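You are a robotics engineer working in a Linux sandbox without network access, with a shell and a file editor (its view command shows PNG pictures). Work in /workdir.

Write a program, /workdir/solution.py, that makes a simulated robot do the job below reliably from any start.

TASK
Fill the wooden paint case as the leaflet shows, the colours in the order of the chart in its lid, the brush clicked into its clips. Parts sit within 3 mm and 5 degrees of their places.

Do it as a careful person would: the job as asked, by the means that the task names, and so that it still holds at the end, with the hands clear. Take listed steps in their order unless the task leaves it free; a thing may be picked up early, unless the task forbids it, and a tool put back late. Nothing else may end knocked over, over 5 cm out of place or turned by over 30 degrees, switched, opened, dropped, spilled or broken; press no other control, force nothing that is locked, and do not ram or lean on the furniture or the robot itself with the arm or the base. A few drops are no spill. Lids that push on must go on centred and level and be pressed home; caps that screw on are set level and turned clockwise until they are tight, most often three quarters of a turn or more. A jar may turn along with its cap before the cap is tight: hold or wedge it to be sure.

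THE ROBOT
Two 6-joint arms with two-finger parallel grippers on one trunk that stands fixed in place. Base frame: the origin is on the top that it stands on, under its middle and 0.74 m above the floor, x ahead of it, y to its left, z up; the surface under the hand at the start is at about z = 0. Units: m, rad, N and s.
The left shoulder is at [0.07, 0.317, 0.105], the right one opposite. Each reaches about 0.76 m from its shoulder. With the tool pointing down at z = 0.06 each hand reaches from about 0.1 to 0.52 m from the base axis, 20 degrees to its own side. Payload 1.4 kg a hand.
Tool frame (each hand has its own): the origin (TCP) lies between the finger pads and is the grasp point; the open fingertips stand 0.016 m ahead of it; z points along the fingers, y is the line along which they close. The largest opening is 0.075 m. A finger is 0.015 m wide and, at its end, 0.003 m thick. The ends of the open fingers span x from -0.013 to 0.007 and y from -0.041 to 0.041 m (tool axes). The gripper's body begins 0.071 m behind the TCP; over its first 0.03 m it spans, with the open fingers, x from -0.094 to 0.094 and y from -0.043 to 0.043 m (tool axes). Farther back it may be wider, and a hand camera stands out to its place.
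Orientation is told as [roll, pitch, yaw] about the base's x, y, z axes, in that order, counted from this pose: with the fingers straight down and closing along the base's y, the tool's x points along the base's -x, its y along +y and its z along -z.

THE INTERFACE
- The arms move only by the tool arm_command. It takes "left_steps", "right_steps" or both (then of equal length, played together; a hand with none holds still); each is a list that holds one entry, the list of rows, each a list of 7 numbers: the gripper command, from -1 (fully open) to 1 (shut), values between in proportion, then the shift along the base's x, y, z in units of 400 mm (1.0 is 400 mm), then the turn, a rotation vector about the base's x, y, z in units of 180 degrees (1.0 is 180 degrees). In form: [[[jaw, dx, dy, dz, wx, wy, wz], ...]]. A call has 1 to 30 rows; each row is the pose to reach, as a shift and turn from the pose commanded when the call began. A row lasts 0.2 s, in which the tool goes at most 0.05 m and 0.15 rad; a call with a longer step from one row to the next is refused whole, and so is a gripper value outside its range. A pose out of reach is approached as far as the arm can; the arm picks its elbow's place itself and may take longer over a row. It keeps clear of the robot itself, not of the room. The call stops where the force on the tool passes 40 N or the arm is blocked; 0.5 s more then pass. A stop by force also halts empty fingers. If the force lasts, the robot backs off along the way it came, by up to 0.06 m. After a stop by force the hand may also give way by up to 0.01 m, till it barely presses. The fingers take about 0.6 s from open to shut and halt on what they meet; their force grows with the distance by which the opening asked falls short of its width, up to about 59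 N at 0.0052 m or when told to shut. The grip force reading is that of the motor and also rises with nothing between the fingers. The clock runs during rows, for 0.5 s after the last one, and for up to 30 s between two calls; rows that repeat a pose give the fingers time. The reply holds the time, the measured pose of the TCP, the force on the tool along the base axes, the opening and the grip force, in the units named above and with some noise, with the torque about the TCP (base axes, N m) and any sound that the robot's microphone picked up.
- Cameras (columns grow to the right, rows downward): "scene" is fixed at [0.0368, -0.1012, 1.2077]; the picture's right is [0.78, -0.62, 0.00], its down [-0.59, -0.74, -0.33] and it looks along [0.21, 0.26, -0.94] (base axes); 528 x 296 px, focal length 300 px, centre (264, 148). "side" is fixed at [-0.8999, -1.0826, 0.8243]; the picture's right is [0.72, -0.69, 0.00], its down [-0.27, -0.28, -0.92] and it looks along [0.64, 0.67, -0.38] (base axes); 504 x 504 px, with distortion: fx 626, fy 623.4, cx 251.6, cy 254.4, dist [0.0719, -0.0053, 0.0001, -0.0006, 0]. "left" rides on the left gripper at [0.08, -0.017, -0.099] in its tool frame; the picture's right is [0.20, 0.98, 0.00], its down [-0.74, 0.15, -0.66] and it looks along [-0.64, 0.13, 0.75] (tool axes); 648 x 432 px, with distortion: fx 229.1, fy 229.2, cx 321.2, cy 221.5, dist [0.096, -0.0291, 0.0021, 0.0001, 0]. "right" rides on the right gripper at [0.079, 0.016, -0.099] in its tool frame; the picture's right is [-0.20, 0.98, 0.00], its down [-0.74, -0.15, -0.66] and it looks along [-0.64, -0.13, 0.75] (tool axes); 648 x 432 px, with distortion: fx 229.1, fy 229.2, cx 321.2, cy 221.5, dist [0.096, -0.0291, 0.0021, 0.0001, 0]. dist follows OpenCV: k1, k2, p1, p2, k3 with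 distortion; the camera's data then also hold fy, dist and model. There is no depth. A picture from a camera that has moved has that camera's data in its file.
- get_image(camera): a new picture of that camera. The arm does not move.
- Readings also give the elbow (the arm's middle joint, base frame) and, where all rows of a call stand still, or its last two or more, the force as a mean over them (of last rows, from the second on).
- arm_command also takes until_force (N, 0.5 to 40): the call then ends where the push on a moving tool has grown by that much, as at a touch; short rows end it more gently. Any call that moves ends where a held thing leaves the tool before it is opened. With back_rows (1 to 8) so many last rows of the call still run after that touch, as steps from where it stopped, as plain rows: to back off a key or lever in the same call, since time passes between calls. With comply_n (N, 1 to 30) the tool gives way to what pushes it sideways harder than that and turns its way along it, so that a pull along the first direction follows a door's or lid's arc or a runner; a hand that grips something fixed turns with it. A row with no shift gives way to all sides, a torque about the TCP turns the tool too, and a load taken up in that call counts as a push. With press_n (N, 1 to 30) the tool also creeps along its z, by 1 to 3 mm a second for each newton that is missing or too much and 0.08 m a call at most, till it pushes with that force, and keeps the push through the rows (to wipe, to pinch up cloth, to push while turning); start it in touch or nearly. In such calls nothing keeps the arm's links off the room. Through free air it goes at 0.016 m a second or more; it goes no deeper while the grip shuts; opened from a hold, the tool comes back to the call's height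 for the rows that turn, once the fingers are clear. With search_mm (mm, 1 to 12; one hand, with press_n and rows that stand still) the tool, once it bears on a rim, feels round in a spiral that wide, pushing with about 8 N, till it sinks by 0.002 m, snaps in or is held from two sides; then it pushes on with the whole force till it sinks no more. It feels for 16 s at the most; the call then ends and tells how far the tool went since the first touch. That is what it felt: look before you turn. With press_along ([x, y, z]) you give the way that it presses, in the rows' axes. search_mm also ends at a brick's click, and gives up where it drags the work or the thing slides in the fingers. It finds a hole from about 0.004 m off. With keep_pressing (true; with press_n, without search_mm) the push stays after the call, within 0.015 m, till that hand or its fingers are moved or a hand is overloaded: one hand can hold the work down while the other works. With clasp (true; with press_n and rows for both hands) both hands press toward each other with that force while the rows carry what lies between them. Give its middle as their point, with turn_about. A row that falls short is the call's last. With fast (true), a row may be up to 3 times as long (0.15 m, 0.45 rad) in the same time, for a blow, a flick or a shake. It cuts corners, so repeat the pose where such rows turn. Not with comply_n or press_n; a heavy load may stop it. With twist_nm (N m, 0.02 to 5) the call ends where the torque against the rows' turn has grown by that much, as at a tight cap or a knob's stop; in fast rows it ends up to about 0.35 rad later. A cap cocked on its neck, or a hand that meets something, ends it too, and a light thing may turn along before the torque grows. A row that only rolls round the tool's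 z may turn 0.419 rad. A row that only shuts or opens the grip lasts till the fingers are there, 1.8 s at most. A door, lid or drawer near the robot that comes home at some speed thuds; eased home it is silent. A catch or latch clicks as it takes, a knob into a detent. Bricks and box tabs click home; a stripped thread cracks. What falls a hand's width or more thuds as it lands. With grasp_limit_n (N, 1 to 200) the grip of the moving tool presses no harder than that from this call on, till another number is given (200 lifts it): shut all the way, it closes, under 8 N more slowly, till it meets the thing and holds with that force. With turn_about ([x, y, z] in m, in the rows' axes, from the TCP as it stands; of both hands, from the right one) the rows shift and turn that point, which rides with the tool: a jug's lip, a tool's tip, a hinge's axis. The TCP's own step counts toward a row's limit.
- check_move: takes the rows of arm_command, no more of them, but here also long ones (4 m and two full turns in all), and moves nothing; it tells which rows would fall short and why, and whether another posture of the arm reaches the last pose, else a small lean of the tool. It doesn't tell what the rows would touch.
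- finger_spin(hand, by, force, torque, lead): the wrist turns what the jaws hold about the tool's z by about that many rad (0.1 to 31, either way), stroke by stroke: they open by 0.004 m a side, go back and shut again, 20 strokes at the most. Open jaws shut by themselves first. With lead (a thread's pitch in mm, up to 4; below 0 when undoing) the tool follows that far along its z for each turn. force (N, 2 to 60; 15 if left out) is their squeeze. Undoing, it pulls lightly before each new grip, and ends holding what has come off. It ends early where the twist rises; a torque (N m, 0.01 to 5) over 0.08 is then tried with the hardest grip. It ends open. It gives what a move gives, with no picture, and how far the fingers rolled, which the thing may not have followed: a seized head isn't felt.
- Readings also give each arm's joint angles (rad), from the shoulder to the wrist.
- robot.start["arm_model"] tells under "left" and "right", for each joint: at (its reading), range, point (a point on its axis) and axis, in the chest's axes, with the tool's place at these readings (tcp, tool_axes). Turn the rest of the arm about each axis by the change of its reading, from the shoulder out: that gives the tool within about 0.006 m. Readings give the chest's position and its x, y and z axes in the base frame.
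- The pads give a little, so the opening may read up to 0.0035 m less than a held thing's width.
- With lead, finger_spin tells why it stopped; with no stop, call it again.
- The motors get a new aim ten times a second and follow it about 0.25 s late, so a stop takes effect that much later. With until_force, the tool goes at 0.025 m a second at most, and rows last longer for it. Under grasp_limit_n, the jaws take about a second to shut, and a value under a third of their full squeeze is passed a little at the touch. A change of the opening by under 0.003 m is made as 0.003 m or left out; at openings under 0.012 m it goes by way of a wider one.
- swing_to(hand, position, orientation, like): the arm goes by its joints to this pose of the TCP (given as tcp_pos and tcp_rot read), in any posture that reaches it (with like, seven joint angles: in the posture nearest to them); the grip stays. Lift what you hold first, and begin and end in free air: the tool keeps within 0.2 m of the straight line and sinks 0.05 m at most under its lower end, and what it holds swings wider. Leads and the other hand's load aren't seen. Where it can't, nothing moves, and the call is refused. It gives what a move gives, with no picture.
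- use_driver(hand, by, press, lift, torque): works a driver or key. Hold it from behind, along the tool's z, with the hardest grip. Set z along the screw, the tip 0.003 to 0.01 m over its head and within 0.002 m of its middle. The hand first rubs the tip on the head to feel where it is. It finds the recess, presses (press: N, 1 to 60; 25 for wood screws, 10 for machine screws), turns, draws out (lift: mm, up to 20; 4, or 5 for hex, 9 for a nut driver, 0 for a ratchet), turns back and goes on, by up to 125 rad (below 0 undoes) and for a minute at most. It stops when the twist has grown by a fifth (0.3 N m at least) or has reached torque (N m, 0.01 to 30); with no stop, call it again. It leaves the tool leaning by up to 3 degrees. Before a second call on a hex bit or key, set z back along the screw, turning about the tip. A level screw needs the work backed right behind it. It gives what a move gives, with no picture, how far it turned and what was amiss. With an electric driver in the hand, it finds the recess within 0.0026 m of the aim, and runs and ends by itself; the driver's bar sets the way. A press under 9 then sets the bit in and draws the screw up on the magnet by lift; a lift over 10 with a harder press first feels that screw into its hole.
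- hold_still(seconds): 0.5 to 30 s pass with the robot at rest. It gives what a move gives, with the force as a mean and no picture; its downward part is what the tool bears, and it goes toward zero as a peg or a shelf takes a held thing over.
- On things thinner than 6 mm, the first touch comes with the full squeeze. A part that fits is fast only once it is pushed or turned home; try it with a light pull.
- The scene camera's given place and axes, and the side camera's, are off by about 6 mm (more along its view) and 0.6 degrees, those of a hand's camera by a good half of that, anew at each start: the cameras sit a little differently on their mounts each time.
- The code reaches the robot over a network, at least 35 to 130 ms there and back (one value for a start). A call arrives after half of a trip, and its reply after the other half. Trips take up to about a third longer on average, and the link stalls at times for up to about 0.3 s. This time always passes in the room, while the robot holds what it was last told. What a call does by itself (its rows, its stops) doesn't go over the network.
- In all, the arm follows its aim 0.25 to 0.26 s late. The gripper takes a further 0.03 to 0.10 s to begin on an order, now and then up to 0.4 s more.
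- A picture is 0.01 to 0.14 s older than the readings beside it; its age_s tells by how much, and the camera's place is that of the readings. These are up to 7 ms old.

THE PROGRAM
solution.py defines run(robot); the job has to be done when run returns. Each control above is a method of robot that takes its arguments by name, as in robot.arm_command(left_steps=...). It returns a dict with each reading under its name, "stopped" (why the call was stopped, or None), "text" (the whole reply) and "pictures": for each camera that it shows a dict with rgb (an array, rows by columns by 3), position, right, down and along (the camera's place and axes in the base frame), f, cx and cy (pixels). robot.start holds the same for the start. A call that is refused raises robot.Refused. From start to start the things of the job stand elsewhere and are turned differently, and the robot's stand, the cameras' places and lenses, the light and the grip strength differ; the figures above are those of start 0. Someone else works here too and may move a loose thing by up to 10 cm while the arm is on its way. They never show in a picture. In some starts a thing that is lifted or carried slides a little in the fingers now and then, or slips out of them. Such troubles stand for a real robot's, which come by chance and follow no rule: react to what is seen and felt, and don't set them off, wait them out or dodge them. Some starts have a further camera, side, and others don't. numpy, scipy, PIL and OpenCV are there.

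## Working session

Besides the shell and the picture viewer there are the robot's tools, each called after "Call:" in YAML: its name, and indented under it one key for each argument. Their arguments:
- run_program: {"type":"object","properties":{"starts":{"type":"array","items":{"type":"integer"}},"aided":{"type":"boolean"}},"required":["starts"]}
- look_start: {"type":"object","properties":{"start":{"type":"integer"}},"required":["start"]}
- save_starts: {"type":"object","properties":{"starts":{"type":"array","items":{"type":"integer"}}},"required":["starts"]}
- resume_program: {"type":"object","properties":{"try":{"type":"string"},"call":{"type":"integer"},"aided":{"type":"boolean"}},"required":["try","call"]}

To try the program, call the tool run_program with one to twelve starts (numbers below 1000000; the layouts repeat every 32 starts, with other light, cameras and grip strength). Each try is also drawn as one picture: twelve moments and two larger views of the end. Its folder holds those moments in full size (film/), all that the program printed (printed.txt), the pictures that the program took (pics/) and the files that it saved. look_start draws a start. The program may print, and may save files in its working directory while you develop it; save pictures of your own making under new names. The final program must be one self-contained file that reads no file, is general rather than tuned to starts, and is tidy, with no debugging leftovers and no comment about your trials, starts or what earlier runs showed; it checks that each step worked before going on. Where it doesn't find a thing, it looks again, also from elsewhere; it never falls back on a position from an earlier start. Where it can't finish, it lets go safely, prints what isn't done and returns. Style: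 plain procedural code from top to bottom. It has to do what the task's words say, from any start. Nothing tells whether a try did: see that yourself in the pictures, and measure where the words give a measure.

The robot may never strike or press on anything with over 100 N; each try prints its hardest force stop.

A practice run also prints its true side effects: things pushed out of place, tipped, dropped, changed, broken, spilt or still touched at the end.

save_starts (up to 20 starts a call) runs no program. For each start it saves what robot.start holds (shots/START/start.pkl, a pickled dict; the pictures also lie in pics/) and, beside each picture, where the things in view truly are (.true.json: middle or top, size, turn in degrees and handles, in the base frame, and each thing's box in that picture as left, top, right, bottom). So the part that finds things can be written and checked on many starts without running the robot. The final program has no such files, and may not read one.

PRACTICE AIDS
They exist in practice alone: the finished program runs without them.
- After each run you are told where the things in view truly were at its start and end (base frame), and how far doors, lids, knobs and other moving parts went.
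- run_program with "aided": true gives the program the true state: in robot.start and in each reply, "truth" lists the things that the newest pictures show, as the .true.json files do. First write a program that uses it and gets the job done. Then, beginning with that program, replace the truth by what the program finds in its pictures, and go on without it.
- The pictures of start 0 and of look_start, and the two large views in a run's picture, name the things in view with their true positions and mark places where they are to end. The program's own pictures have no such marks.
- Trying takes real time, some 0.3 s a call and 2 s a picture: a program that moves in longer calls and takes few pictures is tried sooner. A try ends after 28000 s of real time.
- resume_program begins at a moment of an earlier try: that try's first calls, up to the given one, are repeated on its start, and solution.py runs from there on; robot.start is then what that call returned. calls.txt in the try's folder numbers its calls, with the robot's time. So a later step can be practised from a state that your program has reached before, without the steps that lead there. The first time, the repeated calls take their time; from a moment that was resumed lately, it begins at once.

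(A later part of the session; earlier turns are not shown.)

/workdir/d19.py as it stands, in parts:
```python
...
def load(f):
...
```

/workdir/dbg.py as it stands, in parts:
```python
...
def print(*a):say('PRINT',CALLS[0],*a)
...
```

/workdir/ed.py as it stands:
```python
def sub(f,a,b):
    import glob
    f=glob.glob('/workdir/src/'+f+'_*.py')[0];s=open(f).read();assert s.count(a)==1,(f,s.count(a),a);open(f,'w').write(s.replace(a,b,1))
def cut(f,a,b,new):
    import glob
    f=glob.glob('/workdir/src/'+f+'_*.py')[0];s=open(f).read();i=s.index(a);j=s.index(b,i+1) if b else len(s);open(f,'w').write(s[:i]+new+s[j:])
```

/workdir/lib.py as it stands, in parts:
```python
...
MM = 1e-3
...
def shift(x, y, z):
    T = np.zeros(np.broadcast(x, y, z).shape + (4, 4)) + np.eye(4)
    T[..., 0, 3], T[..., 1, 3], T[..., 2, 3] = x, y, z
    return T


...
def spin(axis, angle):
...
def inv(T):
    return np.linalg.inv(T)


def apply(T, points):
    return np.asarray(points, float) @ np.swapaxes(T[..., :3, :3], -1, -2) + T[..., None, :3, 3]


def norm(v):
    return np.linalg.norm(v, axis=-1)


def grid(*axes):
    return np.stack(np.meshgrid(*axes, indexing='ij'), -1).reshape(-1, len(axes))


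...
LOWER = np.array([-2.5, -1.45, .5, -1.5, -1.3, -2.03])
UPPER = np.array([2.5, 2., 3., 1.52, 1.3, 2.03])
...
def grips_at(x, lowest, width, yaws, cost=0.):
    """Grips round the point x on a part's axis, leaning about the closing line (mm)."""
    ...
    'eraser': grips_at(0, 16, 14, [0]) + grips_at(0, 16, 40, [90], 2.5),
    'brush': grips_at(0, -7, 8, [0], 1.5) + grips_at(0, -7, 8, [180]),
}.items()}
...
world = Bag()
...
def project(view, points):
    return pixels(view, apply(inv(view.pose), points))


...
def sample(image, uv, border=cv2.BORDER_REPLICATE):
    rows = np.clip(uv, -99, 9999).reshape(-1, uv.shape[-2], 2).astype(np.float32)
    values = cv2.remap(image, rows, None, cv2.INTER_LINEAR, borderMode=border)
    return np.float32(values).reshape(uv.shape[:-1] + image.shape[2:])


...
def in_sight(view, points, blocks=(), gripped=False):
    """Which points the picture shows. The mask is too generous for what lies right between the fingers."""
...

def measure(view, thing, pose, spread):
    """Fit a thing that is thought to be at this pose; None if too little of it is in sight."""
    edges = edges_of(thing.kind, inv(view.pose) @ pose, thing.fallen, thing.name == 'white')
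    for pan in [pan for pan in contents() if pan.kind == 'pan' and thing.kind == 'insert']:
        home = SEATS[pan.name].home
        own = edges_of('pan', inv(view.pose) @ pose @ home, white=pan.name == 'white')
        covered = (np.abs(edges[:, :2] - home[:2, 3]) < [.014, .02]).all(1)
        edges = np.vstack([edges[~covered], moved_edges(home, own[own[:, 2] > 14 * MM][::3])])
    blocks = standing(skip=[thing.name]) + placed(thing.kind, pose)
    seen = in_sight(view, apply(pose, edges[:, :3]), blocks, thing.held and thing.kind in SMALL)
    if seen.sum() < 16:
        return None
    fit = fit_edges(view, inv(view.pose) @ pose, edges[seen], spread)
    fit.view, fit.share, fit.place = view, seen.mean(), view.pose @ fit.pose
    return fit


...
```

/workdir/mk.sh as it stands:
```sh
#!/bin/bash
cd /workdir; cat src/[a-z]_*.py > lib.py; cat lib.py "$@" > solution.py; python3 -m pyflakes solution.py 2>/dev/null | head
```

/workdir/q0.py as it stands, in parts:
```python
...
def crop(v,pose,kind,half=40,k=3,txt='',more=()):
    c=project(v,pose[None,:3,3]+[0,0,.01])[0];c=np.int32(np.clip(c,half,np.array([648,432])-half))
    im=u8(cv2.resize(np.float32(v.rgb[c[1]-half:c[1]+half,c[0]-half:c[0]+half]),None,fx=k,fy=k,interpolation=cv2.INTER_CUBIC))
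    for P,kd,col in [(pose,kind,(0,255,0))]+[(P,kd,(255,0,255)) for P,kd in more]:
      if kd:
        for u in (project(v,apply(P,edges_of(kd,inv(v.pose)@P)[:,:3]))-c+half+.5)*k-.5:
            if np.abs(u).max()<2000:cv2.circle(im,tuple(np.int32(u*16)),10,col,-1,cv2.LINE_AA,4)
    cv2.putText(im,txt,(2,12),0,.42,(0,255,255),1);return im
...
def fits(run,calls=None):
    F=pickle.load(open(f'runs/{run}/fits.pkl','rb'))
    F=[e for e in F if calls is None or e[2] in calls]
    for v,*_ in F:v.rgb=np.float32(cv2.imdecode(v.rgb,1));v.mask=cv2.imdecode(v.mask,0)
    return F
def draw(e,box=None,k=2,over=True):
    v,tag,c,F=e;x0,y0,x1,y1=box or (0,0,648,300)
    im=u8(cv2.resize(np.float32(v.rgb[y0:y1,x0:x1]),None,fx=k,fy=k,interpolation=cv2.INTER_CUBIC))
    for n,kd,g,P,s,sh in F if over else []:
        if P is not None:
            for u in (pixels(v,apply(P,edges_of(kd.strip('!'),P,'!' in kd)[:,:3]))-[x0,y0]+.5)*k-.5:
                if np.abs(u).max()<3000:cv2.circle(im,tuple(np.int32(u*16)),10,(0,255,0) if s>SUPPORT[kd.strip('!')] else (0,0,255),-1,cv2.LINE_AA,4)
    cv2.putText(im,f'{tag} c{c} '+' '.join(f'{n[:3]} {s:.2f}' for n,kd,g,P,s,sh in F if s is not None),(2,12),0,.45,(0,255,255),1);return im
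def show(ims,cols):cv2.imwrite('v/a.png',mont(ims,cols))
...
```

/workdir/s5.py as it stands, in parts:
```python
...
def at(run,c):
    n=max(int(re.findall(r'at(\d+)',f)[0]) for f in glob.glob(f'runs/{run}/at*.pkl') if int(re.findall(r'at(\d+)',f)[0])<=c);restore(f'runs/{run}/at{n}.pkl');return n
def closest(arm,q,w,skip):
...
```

View /workdir/v/a.png

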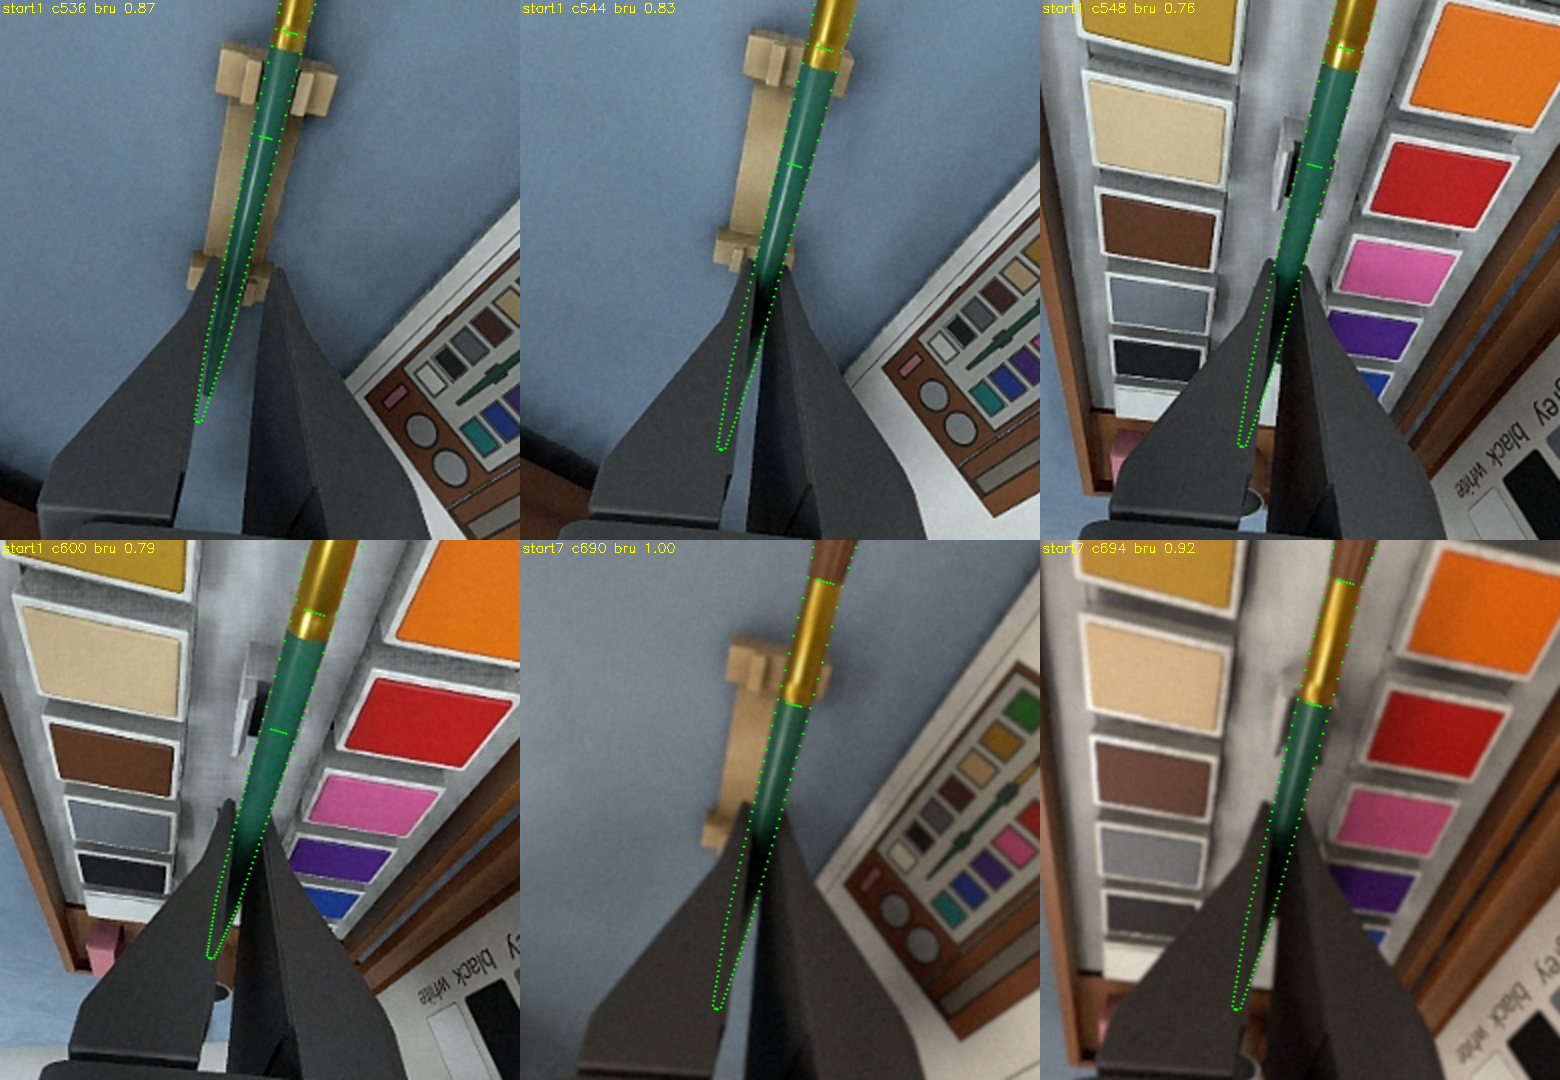

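```bash
cd /workdir && cat > e5.py <<'E'
from ed import *
sub('h','''def measure(view, thing, pose, spread):
    """Fit a thing that is thought to be at this pose; None if too little of it is in sight."""
''','''def by_ferrule(view, pose):
    """The brush's outline says little about its place lengthwise; the step from green to gold does."""
    x, eye = np.arange(-5, 88.), (inv(pose) @ view.pose)[:3, 3]
    points = apply(pose @ spin(0, np.arctan2(-eye[1], eye[2])), grid(x, [-1.5, 0, 1.5], [3.3]) * MM)
    red, green, _ = np.log(sample(view.rgb, project(view, points)) + 8).T
    warm = np.where(in_sight(view, points), np.clip(red - green, -.2, .2), np.nan).reshape(-1, 3).mean(1)
    step = np.nan_to_num(np.convolve(warm, np.repeat([.1, -.1], 10), 'valid'))
    offset = x[step.argmax() + 10] - 41.1
    return pose @ shift(offset * MM * (step.max() > .25 and abs(offset) > 2.5), 0, 0)


def measure(view, thing, pose, spread):
    """Fit a thing that is thought to be at this pose; None if too little of it is in sight."""
    if thing.kind == 'brush':
        pose = by_ferrule(view, pose)
''')
sub('c',"    'brush': grips_at(0, -7, 8, [0], 1.5) + grips_at(0, -7, 8, [180]),","    'brush': grips_at(0, -7, 8, [0], 1.5) + grips_at(0, -7, 8, [180]) + grips_at(0, -3.2, 8, (0, 180), 4),")
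E
python3 e5.py && ./mk.sh && cat > u8.py <<'E'
from s5 import *
for s in (0,1,2,3,5,6,7,9):
    o=[]
    for e in pickle.load(open(f'runs/019_start{s}/fits.pkl','rb')):
        x=[x for x in e[3] if x[0]=='brush' and x[3] is not None and x[4]>.6]
        if x:
            v=e[0];v.rgb=cv2.imdecode(v.rgb,1);v.mask=cv2.imdecode(v.mask,0);P=v.pose@x[0][3]
            o.append((round((inv(P)@by_ferrule(v,P))[0,3]*1e3),round((inv(P)@by_ferrule(v,P@shift(.015,0,0)))[0,3]*1e3)))
    print(s,len(o),[a for a,b in o][-24:],[b for a,b in o][-24:])
E
python3 u8.py | cut -c1-220; grep -vE "load \[|loc (insert|case)|pecks|seat .* True" runs/019_start13/log.txt | awk '/^purple call/{f=1} f' | cut -c1-130 | head -60
```

```text
0 11 [13, 0, 0, 0, 0, 0, 0, 0, 0, 0, 0] [15, 0, 15, 15, 0, 0, 0, 0, 0, 0, 0]
1 15 [14, 14, 0, 16, 19, 19, 19, 19, 19, 19, 16, 16, 19, 19, 19] [15, 15, 15, 15, 19, 19, 19, 19, 19, 19, 15, 15, 19, 19, 19]
2 16 [0, 0, 0, 0, 0, 0, 0, 0, 0, 0, 0, 0, 0, 0, 0, 0] [1, 0, 15, 15, 15, 15, 15, 15, 15, 15, 15, 15, 15, 15, 15, 15]
3 14 [0, 0, 0, 0, 0, 0, 0, 0, 0, 0, 0, 0, 0, 0] [15, 15, 15, 15, 0, 0, 15, 0, 15, 0, 0, 0, 0, 0]
5 14 [0, 0, 0, 0, 0, 0, 0, 0, 0, 0, 0, 0, 0, 0] [0, 15, 0, 15, 0, 0, -1, 15, 15, 0, 0, 0, 0, 0]
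6 13 [0, 0, 0, 0, 0, 0, 0, 0, 0, 0, 0, 0, 0] [0, 15, -2, 15, 0, 0, 0, 0, 0, 0, 0, 0, 0]
7 15 [0, 0, 0, 0, 0, 0, 0, 0, 0, 0, 0, 0, 0, 0, 0] [15, 15, 0, 15, 0, 15, 15, 0, 15, 1, 0, 0, 0, 0, 0]
9 18 [0, 0, 0, 0, 0, 0, 0, 0, 0, 0, 0, 0, 0, 0, 0, 0, 0, 0] [15, 15, 15, 1, 15, 15, 0, 15, 15, 15, 15, 0, 0, 0, 0, 0, 0, 0]
purple call 257 ('left', 3.3, 'w', 36, 'lean', -32, '', '') 0.1s
   c262 loc purple (1.0, 1.0) [0.1 0.2 -0.3 -0.1 -0.1 0.2] 
   c264 loc purple (1.0, 1.0) [0.1 0.2 0.4 0.1 0.4 0.1] 
   c283 IN purple [1.1 1.5 4.5] ok
blue call 287 ('right', 4.4, 'w', 36, 'lean', -40, '', '') 0.1s
   c292 loc blue (1.0, 1.0) [-0.1 0.2 0.4 -0.1 -0.2 -0.2] 
   c294 loc blue (1.0, 1.0) [-0.3 0.2 0.1 -0.1 -0.3 0.1] 
   c323 IN blue [1.8 2.0 7.2] ok
teal call 327 ('left', 68.5, 'w', 36, 'lean', 16, '', 'via spot') 1.8s
   better case pose True 1.8s
SLIDE 327 [0.0 -42.0 -0.0 -0.0 0.0 0.0] []
   slid [-1.2 6.8 0.6 -0.0 -0.1 2.3]
teal call 345 ('left', 6.9, 'w', 36, 'lean', 0, '', 'via spot') 2.1s
   c349 loc teal (1.0, 1.0) [0.7 -0.1 0.8 -0.0 0.1 -0.0] 
   c351 loc teal (1.0, 1.0) [-0.1 0.1 0.1 -0.0 0.2 -0.1] 
   c365 loc teal (1.0, 1.0) [-0.7 1.7 0.4 -0.1 0.0 -0.6] 
   c365 DOWN teal False true [0.267, 0.212, 0.008] tilt 0 in case frame [-218.4 328.7 8.0]
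teal call 365 ('right', 3.8, 'w', 36, 'lean', -40, '', '') 0.1s
   c370 loc teal (1.0, 1.0) [-1.0 0.1 -0.1 -0.0 0.1 -0.0] 
   c372 loc teal (1.0, 1.0) [0.1 -0.3 0.1 -0.1 -0.3 -0.0] 
   c402 IN teal [12.4 9.2 21.3] MISSED
   NO WAY IN
   c412 loc teal (1.0, 1.0) [-4.1 1.2 0.1 -0.1 -0.3 0.7] 
   c412 DOWN teal False true [0.272, -0.417, 0.008] tilt 0 in case frame [-376.3 -280.1 8.0]
teal call 412 ('right', 5.2, 'w', 36, 'lean', -40, '', '') 0.1s
   c414 loc teal (1.0, 1.0) [0.2 -0.0 0.2 -0.1 -0.3 -0.0] 
   c416 loc teal (1.0, 1.0) [-0.0 -0.1 0.2 -0.1 -0.3 0.2] 
   NO WAY IN
   c431 loc teal (1.0, 1.0) [-0.4 2.1 0.5 -0.2 0.0 -0.1] 
   c431 DOWN teal False true [0.337, 0.214, 0.008] tilt 0 in case frame [-150.2 312.5 8.0]
teal call 431 ('right', 6.7, 'w', 36, 'lean', -40, '', '') 0.1s
   c433 loc teal (1.0, 1.0) [-1.0 0.2 0.5 -0.1 -0.0 -0.1] 
   c436 loc teal (1.0, 1.0) [-0.1 -0.3 -0.4 -0.1 -0.3 0.3] 
   c450 IN teal [4.1 2.1 3.0] ok
   c454 seat teal False 0.77/1.00 [-0.9 0.2 0.5 -0.2 -1.5] 1.00/1.00 [2.5 0.2 3.4 -0.2 -15.2] TRUE [-181.1 -76.7 1.5]
teal call 454 ('right', 9.3, 'w', 36, 'lean', -39, '', 'via spot') 0.5s
   c456 loc teal (1.0, 1.0) [-1.7 -1.3 -1.2 0.1 0.1 0.1] 
   c459 loc teal (0.97, 1.0) [0.3 0.2 0.4 -0.1 -0.1 -0.2] 
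   c471 loc teal (1.0, 1.0) [-0.1 1.1 0.3 -0.1 0.5 -0.0] 
   c471 DOWN teal False true [0.306, 0.003, 0.008] tilt 0 in case frame [-234.8 116.7 8.0]
teal call 471 ('right', 7.5, 'w', 24, 'lean', 0, '', 'via spot') 3.2s
   c473 loc teal (1.0, 1.0) [-0.9 -0.7 0.8 -0.1 -0.1 -0.1] 
   c475 loc teal (1.0, 1.0) [0.4 0.1 -0.1 -0.1 -0.0 0.2] 
   c488 loc teal (1.0, 1.0) [-1.7 -0.8 1.1 -0.0 -0.1 -0.0] 
   c488 DOWN teal False true [0.381, -0.45, 0.008] tilt 0 in case frame [-279.6 -340.2 8.0]
teal call 488 ('right', 7.9, 'w', 36, 'lean', 8, '', 'via spot') 2.3s
   c490 loc teal (1.0, 1.0) [-0.0 -0.0 0.2 -0.1 -0.0 -0.0] 
   c492 loc teal (1.0, 1.0) [0.3 -0.0 0.0 -0.1 -0.1 0.1] 
   c504 loc teal (1.0, 1.0) [-0.4 0.1 0.9 -0.1 -0.0 -0.3] 
   c504 DOWN teal False true [0.416, -0.311, 0.008] tilt 0 in case frame [-209.8 -215.0 8.0]
green call 504 ('right', 1.1, 'w', 36, 'lean', 0, '', '') 0.2s
   c506 loc green (1.0, 1.0) [-0.2 -1.1 0.6 0.1 0.1 -0.0] 
   c509 loc green (0.99, 1.0) [-0.3 0.0 -0.0 0.1 -0.0 -0.2] 
   c528 IN green [0.6 0.5 0.4] ok
gold call 532 ('right', 1.4, 'w', 36, 'lean', -8, '', '') 0.2s
   c534 loc gold (1.0, 1.0) [0.3 -0.6 0.6 0.1 0.1 0.0] 
   c536 loc gold (1.0, 1.0) [0.1 -0.1 0.1 0.1 0.1 -0.1] 
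   c558 IN gold [1.3 0.7 0.2] ok
beige call 562 ('right', 4.8, 'w', 36, 'lean', -48, '', '') 0.1s
   c564 loc beige (0.82, 1.0) [-0.6 0.1 0.3 -0.2 -0.1 -0.1] 
```

```bash
cd /workdir && awk '/^blue call 287/{f=1} /^teal call 454/{f=0} f' runs/019_start13/log.txt | grep -E "call|pecks|IN|seat|rel|SLID|!!" | sed -E 's/\) \[[^]]*\] rel/) rel/' | cut -c1-210; grep -n "blue" runs/019_start13/log.txt | tail -5 | cut -c1-170
```

```text
blue call 287 ('right', 4.4, 'w', 36, 'lean', -40, '', '') 0.1s
   c300 loc insert (0.98, 0.55) rel [-1.3 0.0 36.6 7.7 1.2 0.3]
   c304 loc insert (0.87, 0.46) rel [-1.5 5.9 12.6 8.0 -4.7 0.0]
   c310 loc insert (0.94, 0.47) rel [-2.7 1.9 11.3 7.8 3.7 0.2]
   c316 loc insert (0.9, 0.46) rel [-1.5 2.5 10.4 7.8 0.3 -0.1]
   c319 loc insert (0.92, 0.46) rel [-1.7 3.0 12.6 8.0 0.0 -0.1]
   pecks ['[-0.8 -1.0 -1.9]', '[0.2 -0.7 -3.3]']
   c323 loc insert (0.84, 0.44) rel [1.8 0.5 2.0 -0.2 -7.2 -0.2]
   c323 IN blue [1.8 2.0 7.2] ok
   c327 seat blue True 0.95/1.00 [0.0 -0.0 -0.1 0.1 -0.0] 0.95/1.00 [0.1 -0.1 -0.1 -0.0 -0.0] TRUE [-119.2 -76.7 -1.5]
teal call 327 ('left', 68.5, 'w', 36, 'lean', 16, '', 'via spot') 1.8s
SLIDE 327 [0.0 -42.0 -0.0 -0.0 0.0 0.0] []
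teal call 345 ('left', 6.9, 'w', 36, 'lean', 0, '', 'via spot') 2.1s
teal call 365 ('right', 3.8, 'w', 36, 'lean', -40, '', '') 0.1s
   c380 loc insert (0.93, 0.44) rel [-2.4 1.7 35.7 7.9 2.4 0.1]
   c386 loc insert (0.91, 0.43) rel [2.1 4.1 18.9 7.6 -5.0 -0.1]
   c389 loc insert (0.94, 0.43) rel [-1.1 2.3 13.2 8.1 -1.1 -0.2]
   c395 loc insert (0.93, 0.42) rel [-5.0 2.2 7.9 7.8 5.1 0.1]
   c398 loc insert (0.91, 0.42) rel [-1.4 4.8 11.3 7.6 0.0 0.1]
   pecks ['[-1.3 0.0 -0.8]', '[-0.7 -0.7 -4.9]']
   c402 load [0.68, 0.84] SLID [-7.2 -0.0 -0.9 -0.1 -21.7 -0.1] w34.8 F [-0.4 -1.1 1.2]
   c402 loc insert (0.9, 0.41) rel [12.4 0.2 9.2 -0.1 -21.3 0.2]
   c402 IN teal [12.4 9.2 21.3] MISSED
   NO WAY IN
   c406 load [0.29, 0.82] SLID [3.2 -0.4 1.9 0.7 20.1 0.6] w34.8 F [0.0 0.2 -0.3]
teal call 412 ('right', 5.2, 'w', 36, 'lean', -40, '', '') 0.1s
   NO WAY IN
teal call 431 ('right', 6.7, 'w', 36, 'lean', -40, '', '') 0.1s
   c444 loc insert (0.94, 0.43) rel [-2.6 6.9 31.6 7.7 1.9 0.6]
   c446 loc insert (0.92, 0.41) rel [1.1 2.8 14.7 7.8 -6.6 -0.5]
   pecks ['[1.2 -4.2 -0.8]', '[1.1 -1.1 0.8]']
   c450 loc insert (0.93, 0.4) rel [-4.1 0.0 2.1 0.6 3.0 0.2]
   c450 IN teal [4.1 2.1 3.0] ok
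   c454 seat teal False 0.77/1.00 [-0.9 0.2 0.5 -0.2 -1.5] 1.00/1.00 [2.5 0.2 3.4 -0.2 -15.2] TRUE [-181.1 -76.7 1.5]
126:   c292 loc blue (1.0, 1.0) [-0.1 0.2 0.4 -0.1 -0.2 -0.2] 
127:   c294 loc blue (1.0, 1.0) [-0.3 0.2 0.1 -0.1 -0.3 0.1] 
142:   c323 IN blue [1.8 2.0 7.2] ok
144:   c327 seat blue True 0.95/1.00 [0.0 -0.0 -0.1 0.1 -0.0] 0.95/1.00 [0.1 -0.1 -0.1 -0.0 -0.0] TRUE [-119.2 -76.7 -1.5]
448:  err median 4.5 bad [('insert', 2.7), ('yellow', 4.8), ('orange', 2.9), ('purple', 3.4), ('blue', 6.4), ('teal', 19.0), ('green', 6.4), ('gold', 5.3), ('beige', 3.8)
```

```bash
cd /workdir && cat > u8.py <<'E'
from s5 import *
run='019_start13';JL=pickle.load(open(f'runs/{run}/joints.pkl','rb'))
for name,c0,c1 in(('blue',304,323),('teal',383,402),('teal',444,451)):
    at(run,c0);print(name)
    for j in JL:
        if c0<=j[0]<=c1 and j[0]%2==0:
            arm=world.arms[j[1]=='right'];print(j[0],np.round(j[4]),np.round(np.minimum(j[3]-LOWER,UPPER-j[3]).min(),2),np.minimum(j[3]-LOWER,UPPER-j[3]).argmin(),closest(arm,j[3],j[6]+.001,[name])[:2])
F=fits(run,(323,327,402,450,454,504))
show([draw(e,(210,130,450,300),2,False) for e in F][:6],3)
E
python3 u8.py | cut -c1-170
```

```text
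blue
306 [ 0. -0. -0.] 0.28 2 []
308 [-1.  1. -1.] 0.3 2 []
312 [-0.  0. -1.] 0.47 2 []
314 [0. 0. 0.] 0.46 2 []
318 [-3. -1. -0.] 0.47 2 []
320 [-1.  0.  0.] 0.5 2 [(1.8, 'tips', 'insert', 0, [7, -21, 16]), (3.9, 'tips', 'insert', 2, [8, -25, -12])]
322 [ 0. -1.  0.] 0.38 2 [(2.8, 'tips', 'insert', 0, [7, 21, 16]), (5.3, 'tips', 'insert', 2, [8, -25, -12])]
teal
384 [4. 3. 0.] 0.41 2 []
388 [0. 1. 1.] 0.1 2 []
390 [-3. -2. -1.] -0.01 2 []
392 [3. 1. 0.] -0.01 2 []
394 [-1. -1.  0.] 0.01 2 []
396 [ 2.  2. -0.] 0.33 2 []
teal
```

View /workdir/v/a.png

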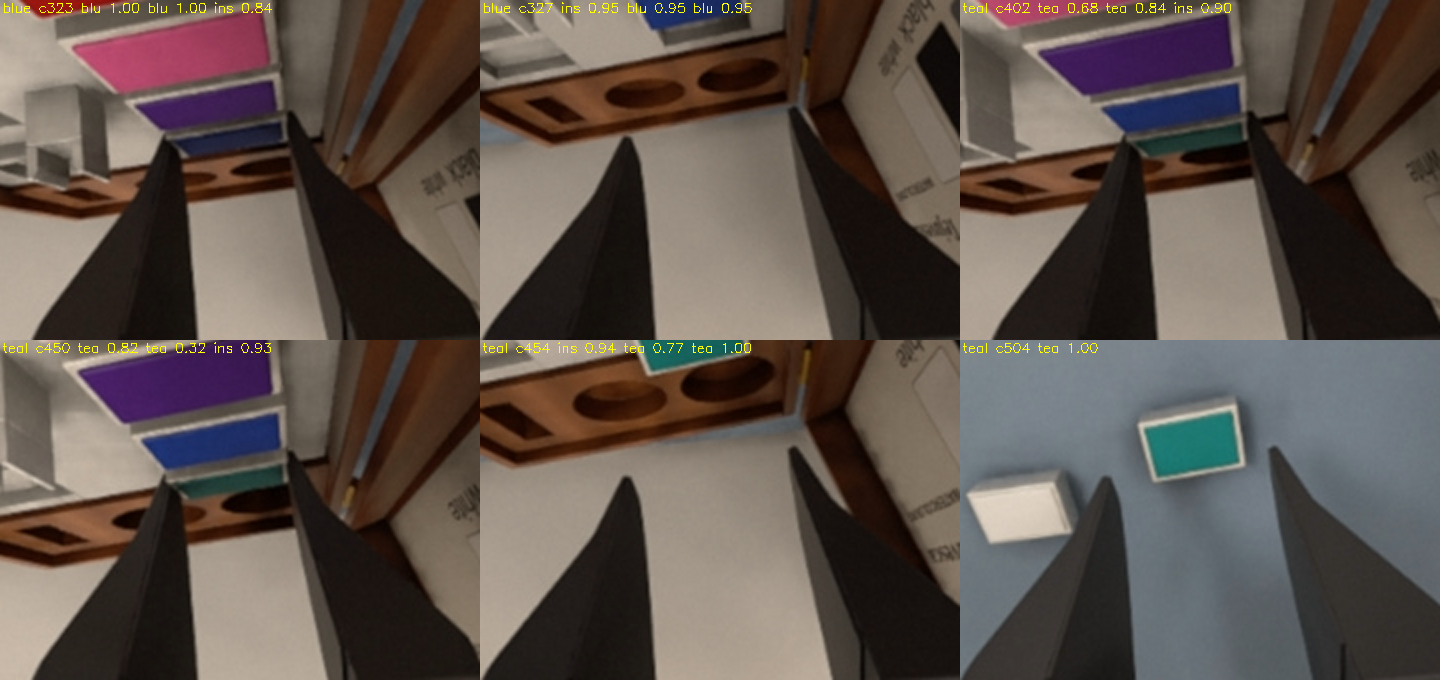

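```bash
cd /workdir && awk '/^beige call 562/{f=1} f' runs/019_start13/log.txt | grep -E "call|IN |seat .* False|PRINT|LOST|SLIDE|FALLEN|DOWN|!!|WAY|better" | sed -E "s/, '', ''//; s/ in case frame.*//; s/ TRUE.*//" | cut -c1-100 | head -48
```

```text
beige call 562 ('right', 4.8, 'w', 36, 'lean', -48) 0.1s
   c581 IN beige [1.2 2.0 0.8] ok
brown call 585 ('right', 1.7, 'w', 36, 'lean', -16) 0.2s
   c610 IN brown [1.8 1.0 0.7] ok
grey call 614 ('left', 5.2, 'w', 36, 'lean', 0, '', 'via spot') 2.1s
   c633 DOWN grey False true [0.269, 0.211, 0.008] tilt 0
grey call 633 ('right', 2.2, 'w', 36, 'lean', -24) 0.1s
   c655 IN grey [0.7 0.7 0.6] ok
black call 659 ('left', 5.9, 'w', 36, 'lean', 0, '', 'via spot') 2.5s
   c679 DOWN black False true [0.271, -0.031, 0.008] tilt 0
black call 679 ('right', 2.8, 'w', 36, 'lean', -32) 0.1s
   c707 IN black [1.3 0.8 0.7] ok
white call 711 ('right', 3.7, 'w', 36, 'lean', -40) 0.1s
   c745 IN white [12.3 51.4 51.6] MISSED
   NO WAY IN
   LOST white (0.31, 1.0)
   c759 DOWN white False true [0.296, -0.279, 0.012] tilt 90
white call 763 ('right', 5.3, 'w', 36, 'lean', -40) 0.1s
   LOST white (0.42, 1.0)
PRINT 765 the white is not where it was
white call 771 ('right', 6.8, 'w', 36, 'lean', -40) 0.1s
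   LOST white (0.42, 1.0)
PRINT 773 the white is not where it was
white call 776 ('right', 6.8, 'w', 36, 'lean', 0, '', 'via spot') 2.5s
PRINT 780 the white is out of sight
white call 782 ('right', 7.5, 'w', 24, 'lean', 0, '', 'via spot') 2.2s
   LOST white (0.4, 1.0)
PRINT 784 the white is not where it was
white call 787 ('right', 7.5, 'w', 36, 'lean', 16, '', 'via spot') 2.2s
   LOST white (0.39, 1.0)
PRINT 789 the white is not where it was
white call 792 ('right', 7.6, 'w', 36, 'lean', -16, '', 'via spot') 2.1s
   c808 DOWN white False true [0.343, -0.137, 0.012] tilt 90
white call 808 ('right', 8.1, 'w', 36, 'lean', -40) 2.5s
   LOST case (0.49, 0.31)
PRINT 819 the insert is not where it was
PRINT 841 the case cannot be found
PRINT 866 the case cannot be found
PRINT 888 the case cannot be found
PRINT 911 the case cannot be found
PRINT 932 the case cannot be found
PRINT 952 the case cannot be found
PRINT 975 the case cannot be found
PRINT 992 the case cannot be found
PRINT 1013 the case cannot be found
PRINT 1034 the case cannot be found
PRINT 1055 the case cannot be found
PRINT 1080 the case cannot be found
```

```bash
cd /workdir && for s in 19 4 22; do echo "== $s"; awk '/^first dipper call/{f=1} /^green call/{f=0} f' runs/019_start$s/log.txt | grep -E "call|DROP|IN |seat .* False|PRINT|SLIDE|FALLEN|DOWN|!!|WAY" | grep -v purpose | sed -E "s/, '', ''//; s/ in case frame.*//; s/ TRUE.*//; s/ last .*//; s/ [0-9.]+s$//; s/dipper/d/" | cut -c1-84 | head -26; done
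```

```text
== 19
first d call 390 ('right', 3.2, 'w', 40, 'lean', -40)
DROP first d 403 [335.2 248.7 86.8]
   c415 FALLEN first d 0.67 ('[322.1 239.6 34.0]', 'up', '[-0.0 0.0 -1.0]')
first d call 415 ('left', 12.2, 'w', 40, 'lean', -48, 'FALLEN', 'via spot')
   c432 DOWN first d True 
   c442 FALLEN first d 0.52 ('[180.5 128.6 20.0]', 'up', '[-1.0 0.0 0.0]')
   c447 FALLEN first d 0.51 ('[180.5 128.6 20.0]', 'up', '[-1.0 0.0 0.0]')
   c455 FALLEN first d 0.54 ('[180.3 128.8 20.0]', 'up', '[-1.0 0.0 0.0]')
PRINT 455 the first d cannot be found
first d call 470 ('right', 2.0, 'w', 40, 'lean', -32)
PRINT 474 the first d is not where it was
   c495 FALLEN first d 0.52 ('[179.9 129.5 20.0]', 'up', '[-1.0 0.0 0.0]')
PRINT 495 the first d cannot be found
   c515 FALLEN first d 0.55 ('[180.2 128.2 20.0]', 'up', '[1.0 0.0 0.0]')
PRINT 515 the first d cannot be found
   c533 FALLEN first d 0.61 ('[179.8 128.5 20.0]', 'up', '[1.0 0.0 0.0]')
first d call 533 ('left', 3.5, 'w', 40, 'lean', -32, 'FALLEN', 'via spot')
   c551 DOWN first d True 
   c560 FALLEN first d 0.54 ('[179.5 140.7 0.0]', 'up', '[0.0 0.0 1.0]')
   c566 FALLEN first d 0.52 ('[179.0 141.5 34.0]', 'up', '[-0.0 0.0 -1.0]')
   c571 FALLEN first d 0.51 ('[179.1 141.3 0.0]', 'up', '[0.0 0.0 1.0]')
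PRINT 571 the first d cannot be found
second d call 572 ('right', 2.3, 'w', 40, 'lean', 32)
DROP second d 584 [59.2 109.4 105.7]
   c593 FALLEN second d 0.5 ('[179.9 142.3 34.0]', 'up', '[-0.0 0.0 -1.0]')
   c597 FALLEN second d 0.53 ('[180.0 142.1 0.0]', 'up', '[0.0 0.0 1.0]')
== 4
first d call 465 ('left', 1.3, 'w', 40, 'lean', 16)
DROP first d 476 [231.7 144.0 64.2]
   c485 FALLEN first d 0.56 ('[232.6 140.2 34.0]', 'up', '[-0.0 0.0 -1.0]')
   c492 FALLEN first d 0.59 ('[232.6 139.8 34.0]', 'up', '[-0.0 0.0 -1.0]')
   c497 FALLEN first d 0.6 ('[232.0 140.6 34.0]', 'up', '[-0.0 0.0 -1.0]')
first d call 497 ('right', 12.2, 'w', 40, 'lean', -48, 'FALLEN', 'via spot')
   c517 DOWN first d True 
   c523 FALLEN first d 0.44 ('[283.4 -371.4 20.0]', 'up', '[0.0 -1.0 0.0]')
   c528 FALLEN first d 0.45 ('[283.1 -371.1 20.0]', 'up', '[0.0 1.0 0.0]')
   c533 FALLEN first d 0.45 ('[283.1 -371.0 20.0]', 'up', '[0.0 1.0 0.0]')
PRINT 533 the first d cannot be found
   c551 FALLEN first d 0.5 ('[283.6 -372.0 20.0]', 'up', '[0.0 -1.0 0.0]')
PRINT 551 the first d cannot be found
   c572 FALLEN first d 0.54 ('[259.0 -396.0 20.0]', 'up', '[1.0 0.0 0.0]')
PRINT 572 the first d cannot be found
   c593 FALLEN first d 0.55 ('[283.5 -371.6 20.0]', 'up', '[1.0 0.0 0.0]')
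PRINT 593 the first d cannot be found
   c611 FALLEN first d 0.49 ('[283.9 -370.8 20.0]', 'up', '[-1.0 0.0 0.0]')
PRINT 611 the first d cannot be found
   c632 FALLEN first d 0.48 ('[284.0 -372.3 20.0]', 'up', '[0.0 -1.0 0.0]')
PRINT 632 the first d cannot be found
second d call 633 ('left', 0.1, 'w', 40, 'lean', 0)
DROP second d 642 [329.7 188.1 92.4]
   c650 FALLEN second d 0.59 ('[262.6 111.8 20.0]', 'up', '[-1.0 0.0 0.0]')
   c657 FALLEN second d 0.6 ('[232.3 127.3 20.0]', 'up', '[0.0 1.0 0.0]')
second d call 657 ('right', 3.6, 'w', 40, 'lean', 24, 'FALLEN', 'via spot')
== 22
first d call 450 ('left', 0.8, 'w', 40, 'lean', 16)
DROP first d 459 [318.2 287.9 105.0]
   c468 FALLEN first d 0.64 ('[221.6 276.4 20.0]', 'up', '[1.0 0.0 0.0]')
first d call 468 ('left', 3.7, 'w', 40, 'lean', 23, 'FALLEN', 'via spot')
   c486 DOWN first d True 
   c493 FALLEN first d 0.48 ('[120.9 -29.9 0.0]', 'up', '[0.0 0.0 1.0]')
   c497 FALLEN first d 0.48 ('[119.7 -29.8 34.0]', 'up', '[-0.0 0.0 -1.0]')
   c505 FALLEN first d 0.48 ('[120.6 -30.0 34.0]', 'up', '[-0.0 0.0 -1.0]')
PRINT 505 the first d cannot be found
   c525 FALLEN first d 0.43 ('[122.5 -30.7 34.0]', 'up', '[-0.0 0.0 -1.0]')
PRINT 525 the first d cannot be found
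   c546 FALLEN first d 0.5 ('[121.6 -31.0 0.0]', 'up', '[0.0 0.0 1.0]')
PRINT 546 the first d cannot be found
   c565 FALLEN first d 0.52 ('[121.7 -29.1 0.0]', 'up', '[0.0 0.0 1.0]')
PRINT 565 the first d cannot be found
   c585 FALLEN first d 0.48 ('[121.2 -30.9 34.0]', 'up', '[-0.0 0.0 -1.0]')
PRINT 585 the first d cannot be found
   c607 FALLEN first d 0.47 ('[121.9 -29.1 0.0]', 'up', '[0.0 0.0 1.0]')
PRINT 607 the first d cannot be found
second d call 608 ('left', 0.1, 'w', 40, 'lean', 0)
DROP second d 619 [368.9 285.9 113.2]
   !! 620 None ['heard: thud']
   c627 FALLEN second d 0.27 ('[222.9 221.3 20.0]', 'up', '[0.0 1.0 0.0]')
   c632 FALLEN second d 0.25 ('[380.3 450.3 34.0]', 'up', '[-0.0 0.0 -1.0]')
   c639 FALLEN second d 0.35 ('[277.7 482.6 20.0]', 'up', '[-1.0 0.0 0.0]')
PRINT 639 the second d cannot be found
```

```bash
cd /workdir; awk '/^first dipper call/{f=1} f' runs/019_start9/log.txt | head -14 | cut -c1-140; cat > u8.py <<'E'
from s5 import *
ims=[]
for run,c in(('019_start19',415),('019_start19',455),('019_start19',571),('019_start4',497),('019_start4',533),('019_start22',505)):
    name,V,P,sc=pickle.load(open(f'runs/{run}/fallen{c}v.pkl','rb'))
    mid=(P@shift(0,0,.017));V.sort(key=lambda v:norm((v.pose-mid)[:3,3]))
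    k=0
    for v in V:
        v.rgb=np.float32(cv2.imdecode(v.rgb,1));u=project(v,mid[None,:3,3])[0]
        if 30<u[0]<618 and 30<u[1]<300 and k<4:k+=1;ims.append(crop(v,mid@shift(0,0,-.01),None,32,3,f'{run[9:]} c{c} '+str(P[2,2].round())))
    ims+=[0*ims[-1]]*(4-k)
show(ims,8)
E
python3 u8.py
```

```text
first dipper call 751 ('right', 1.0, 'w', 40, 'lean', 16, '', '') 1.2s
   c753 loc first dipper (0.7, 1.0) [1.0 -0.2 -0.8 0.1 0.0 0.0] 
   c755 loc first dipper (0.72, 1.0) [-0.3 0.1 0.6 -0.0 0.0 -0.0] 
   !! 759 stopped in row 5 (right hand): the held thing left the tool; the comma ['stopped in row 5 (right hand): the held thing left the to
PRINT 759 the right arm stopped in row 5 (right hand): the held thing left the tool; the commanded pose is now the measured one
   LOST first dipper (0.72, 1.0)
   SEEK first dipper 761
   c767 FALLEN first dipper 0.54 ('[115.2 109.8 34.0]', 'up', '[-0.0 0.0 -1.0]') last [120.7 109.3 33.7]  1.5s
   c771 FALLEN first dipper 0.56 ('[114.7 110.0 0.0]', 'up', '[0.0 0.0 1.0]') last [120.7 109.3 33.7]  2.1s
   c775 FALLEN first dipper 0.58 ('[114.8 110.0 0.0]', 'up', '[0.0 0.0 1.0]') last [120.7 109.3 33.7]  3.0s
   found False
   better case pose False 0.2s
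PRINT 775 the first dipper cannot be found
   SEEK first dipper 776
```

View /workdir/v/a.png

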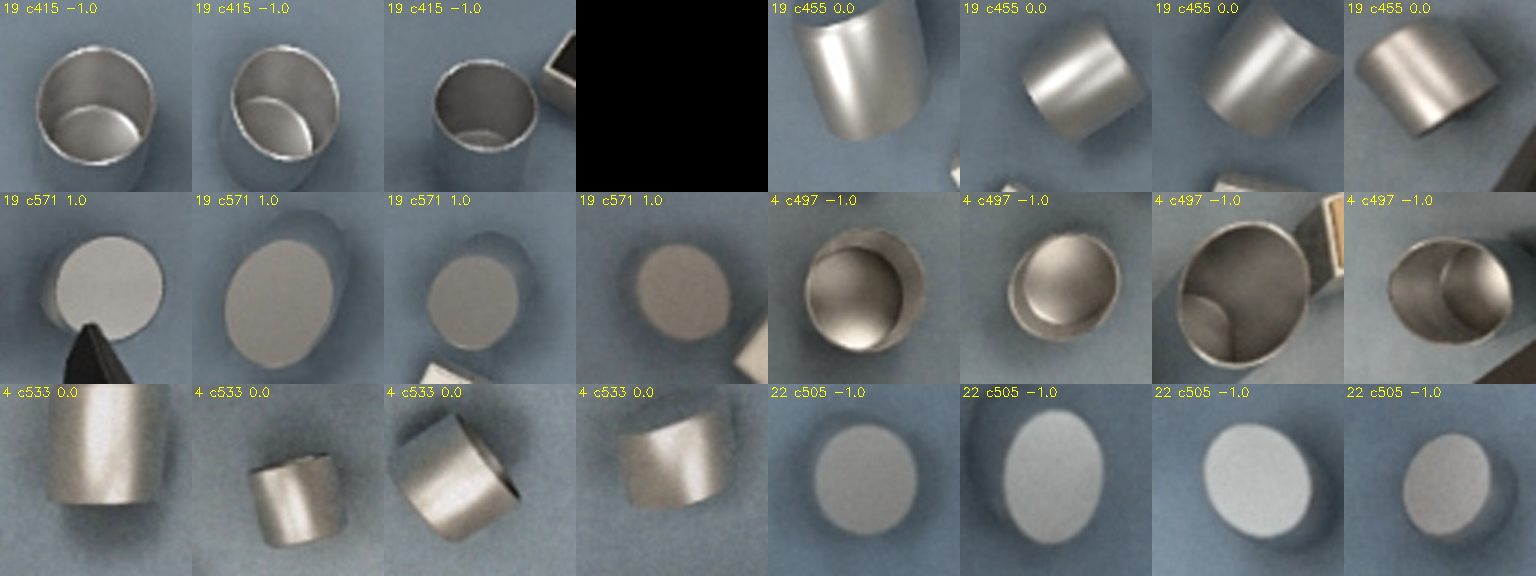

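```bash
cd /workdir && sed -n '1,64p;78,185p' src/d_move.py
```

```text
# ---------------------------------------------------------------- moving

world = Bag()


class Trouble(Exception):
    """A step did not go as planned."""


def read_tool(reply, name):
    turn = Rotation.from_euler('xyz', reply[name + '_tcp_rot']).as_rotvec()
    return motion(np.r_[reply[name + '_tcp_pos'], turn]) @ DOWN


def note(reply):
    world.heard += str(reply.get('heard', ''))
    for arm in world.arms:
        q = joints_for(arm.base, read_tool(reply, arm.name))
        arm.way = np.clip(arm.way + (q[0] - arm.q[0]) / (.1 * DEG), -1, 1)
        arm.q, arm.width = q, reply[arm.name + '_grip_width']
        arm.force = np.array(reply[arm.name + '_contact_force'])
    return reply


def swing(arm, q):
    """Go a short way by the joints; this also sets the commanded posture afresh."""
    T = links(arm.base, q)[-1]
    angles = Rotation.from_matrix((T @ DOWN)[:3, :3]).as_euler('xyz')
    note(world.robot.swing_to(hand=arm.name, position=T[:3, 3].tolist(), orientation=angles.tolist()))
    arm.aim = q


def play(arm, postures, opening=None, **options):
    """Command these postures, a row each."""
    if opening is not None:
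        arm.opening = float(np.clip(opening, 0, FULL_OPEN))
    for k in range(0, len(postures), 30):
        part = np.array(postures[k:k + 30])
        start, tools = links(arm.base, arm.aim)[-1], links(arm.base, part)[-1]
        rows = np.c_[np.full(len(part), 1 - 2 * arm.opening / FULL_OPEN), (tools - start)[:, :3, 3] / .4,
                     twist(tools @ inv(start))[:, 3:] / np.pi]
        reply = note(world.robot.arm_command(**{arm.name + '_steps': [rows.tolist()]}, **options))
        for step in np.diff(np.vstack([arm.aim, part]), axis=0):
            arm.drag = np.clip(arm.drag + step, -FRICTION, FRICTION)
        arm.aim = part[-1]
        fell_short = 'out of reach' in reply['text']
        if reply['stopped'] or fell_short:
            arm.aim, arm.astray = arm.q, True
            arm.caution += .004 * ("robot's body" in reply['text'])
            if arm.held and 'left the tool' in str(reply['stopped']):
                arm.width = 0.
            raise Trouble(f"the {arm.name} arm {reply['stopped'] or 'fell short'}")
    return reply


def eased(arm, a, b, pace=.04):
    """Postures from a to b that start and end gently, at most pace metres a row."""
    tools = links(arm.base, np.linspace(a, b, 21))[-1]
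    steps = twist(inv(tools[:-1]) @ tools[1:])
    rows = int(20 * max(norm(steps[:, :3]).max() / pace, norm(steps[:, 3:]).max() / (3.3 * pace)) * np.pi / 2) + 1
    return list(a + (b - a) * (.5 - .5 * np.cos(np.linspace(0, np.pi, rows + 1)[1:, None])))




WALL_ANGLES = np.arange(-60, 31, 7.5) * DEG
WALL_NORMALS = np.array([np.cos(WALL_ANGLES), np.sin(WALL_ANGLES)])
JOINT_WEIGHTS = np.array([1, 1, .8, .5, .5, .25])


def waypoints(arm, ends, count):
    """Random postures: some with the tool drawn up or back from either end, the others raised anywhere in between."""
    tools = links(arm.base, ends)[-1][np.arange(count // 2) % 2]
    size, back = RANDOM.uniform(.01, .18, (len(tools), 1)), RANDOM.uniform(0, 1, (len(tools), 1))
    jolt = size * RANDOM.normal(size=(len(tools), 6)) * [.3, .3, .2, 1.5, 1.5, 2.5]
    drawn = joints_for(arm.base, along((1 - back) * [0, 0, 1] - back * tools[:, :3, 2], size) @ tools @ motion(jolt))
    share, spread = np.clip(RANDOM.uniform(-.7, 1.7, (count, 1)), 0, 1), RANDOM.uniform(.05, .9, (count, 1))
    raised = ends[0] + share * (ends[1] - ends[0])
    raised += spread * (RANDOM.normal(size=(count, 6)) * [.3, .3, .3, .3, .2, .5] + [0, -.8, 0, 0, 0, 0])
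    return np.clip(np.vstack([drawn, raised]), LOWER + .03, UPPER - .03)


def route(arm, goal, room):
    """Postures that lead to the goal in straight legs; room(q) tells the clearance. None if no way is found."""
    ends = np.array([np.clip(arm.aim, LOWER, UPPER), goal])
    end_room = np.minimum(room(ends), .015) - .002

    def lack(q):
        away = norm((q[:, None] - ends) * JOINT_WEIGHTS)
        return np.minimum(wanted, (end_room + .04 * away).min(1)) - room(q)

    for count, wanted in ((0, .015), (100, .015), (200, .011), (300, .007)):
        nodes = waypoints(arm, ends, count) if count else ends[:0]
        nodes = np.vstack([ends, nodes[lack(nodes) < 0]])
        spots = nodes * JOINT_WEIGHTS
        legs = spots - spots[:, None]
        cost, checked = norm(legs) ** 1.3 + .15, np.eye(len(nodes), dtype=bool)
        for _ in range(1 + count):
            length, before = dijkstra(cost, indices=1, return_predecessors=True)
            if np.isinf(length[0]):
                break
            path = [0]
            while path[-1] != 1:
                path.append(before[path[-1]])
            for i, j in zip(path, path[1:]):
                if not checked[i, j]:
                    q = np.linspace(nodes[i], nodes[j], 3 + int(norm(legs[i, j]) / .02))[1:-1]
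                    lacking = lack(q)
                    if lacking.max() > 0:
                        # Other legs that pass close by the same spot will be blocked as well.
                        to_spot = q[lacking.argmax()] * JOINT_WEIGHTS - spots[:, None]
                        share = np.clip((to_spot * legs).sum(2) / (norm(legs) ** 2 + 1e-9), 0, 1)
                        radius = min(.01 + 4 * min(lacking.max(), .04), .4 * norm(to_spot[:2]).min() + 1e-4)
                        cost[(norm(to_spot - share[..., None] * legs) < radius) & ~checked] = np.inf
                        break
                    checked[i, j] = checked[j, i] = True
            else:
                return list(nodes[path[1:]])
    return None


def room_for(arm, floor=.035):
    """Clearance for travel. Until the tall things are known, the hand keeps high and near its base."""
    blocks = obstacles(arm, skip=[arm.held and arm.held.name])
    load = apply(arm.held.in_hand, surface_points(arm.held.kind)) if arm.held else None
    case = world.things['case']
    if world.surveyed and case.pose is not None or not floor:
        return lambda q: clearance(arm, q, arm.width, blocks, load, floor)
    if case.last is not None:
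        blocks = blocks + placed('case', case.last)
    return lambda q: np.minimum(clearance(arm, q, arm.width, blocks, load, floor=.175),
                                .37 - norm((links(arm.base, q)[-1] - arm.base)[:, :2, 3]))


def note_sag(arm, weight):
    """At rest in free air, learn how far the joints stand off their command, friction aside."""
    arm.sag = arm.sag + weight * (np.clip(arm.aim - arm.q - arm.drag, -.03, .03) - arm.sag)


def park(arm):
    if not arm.parked:
        travel(arm, np.array([1.1 * arm.side, -.42, 1.72, 1.45, 0, 0]))
        arm.parked = True


def travel(arm, goal, opening=None):
    if arm.parked:
        for other in world.arms:
            park(other)
    path = route(arm, goal, room_for(arm))
    if path is None:
        raise Trouble(f'no free way for the {arm.name} arm')
    arm.parked = False
    play(arm, [q for a, b in zip([arm.aim] + path, path) for q in eased(arm, a, b)] + path[-1:], opening)
    note_sag(arm, .8)


def wake_up(robot):
    """Set up the arms, raise them clear of everything on the table and fold them aside."""
    world.robot, world.arms, world.heard = robot, [], ''
    for name, side in (('left', 1), ('right', -1)):
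        mount = inv(read_tool(robot.start, name)) @ camera_pose(robot.start['pictures'][name])
        world.arms.append(Bag(name=name, side=side, base=shift(.06, .3 * side, 0), mount=mount, cal=np.zeros(30), way=0,
                              q=np.zeros(6), sag=np.zeros(6), drag=np.zeros(6), opening=FULL_OPEN,
                              held=None, parked=False, astray=False, caution=0.))
    note(robot.start)
    for arm in world.arms:
        swing(arm, np.clip(arm.q - [0, .42, 0, 0, 0, 0], LOWER + .05, UPPER - .05))
    for arm in world.arms:
        park(arm)
```

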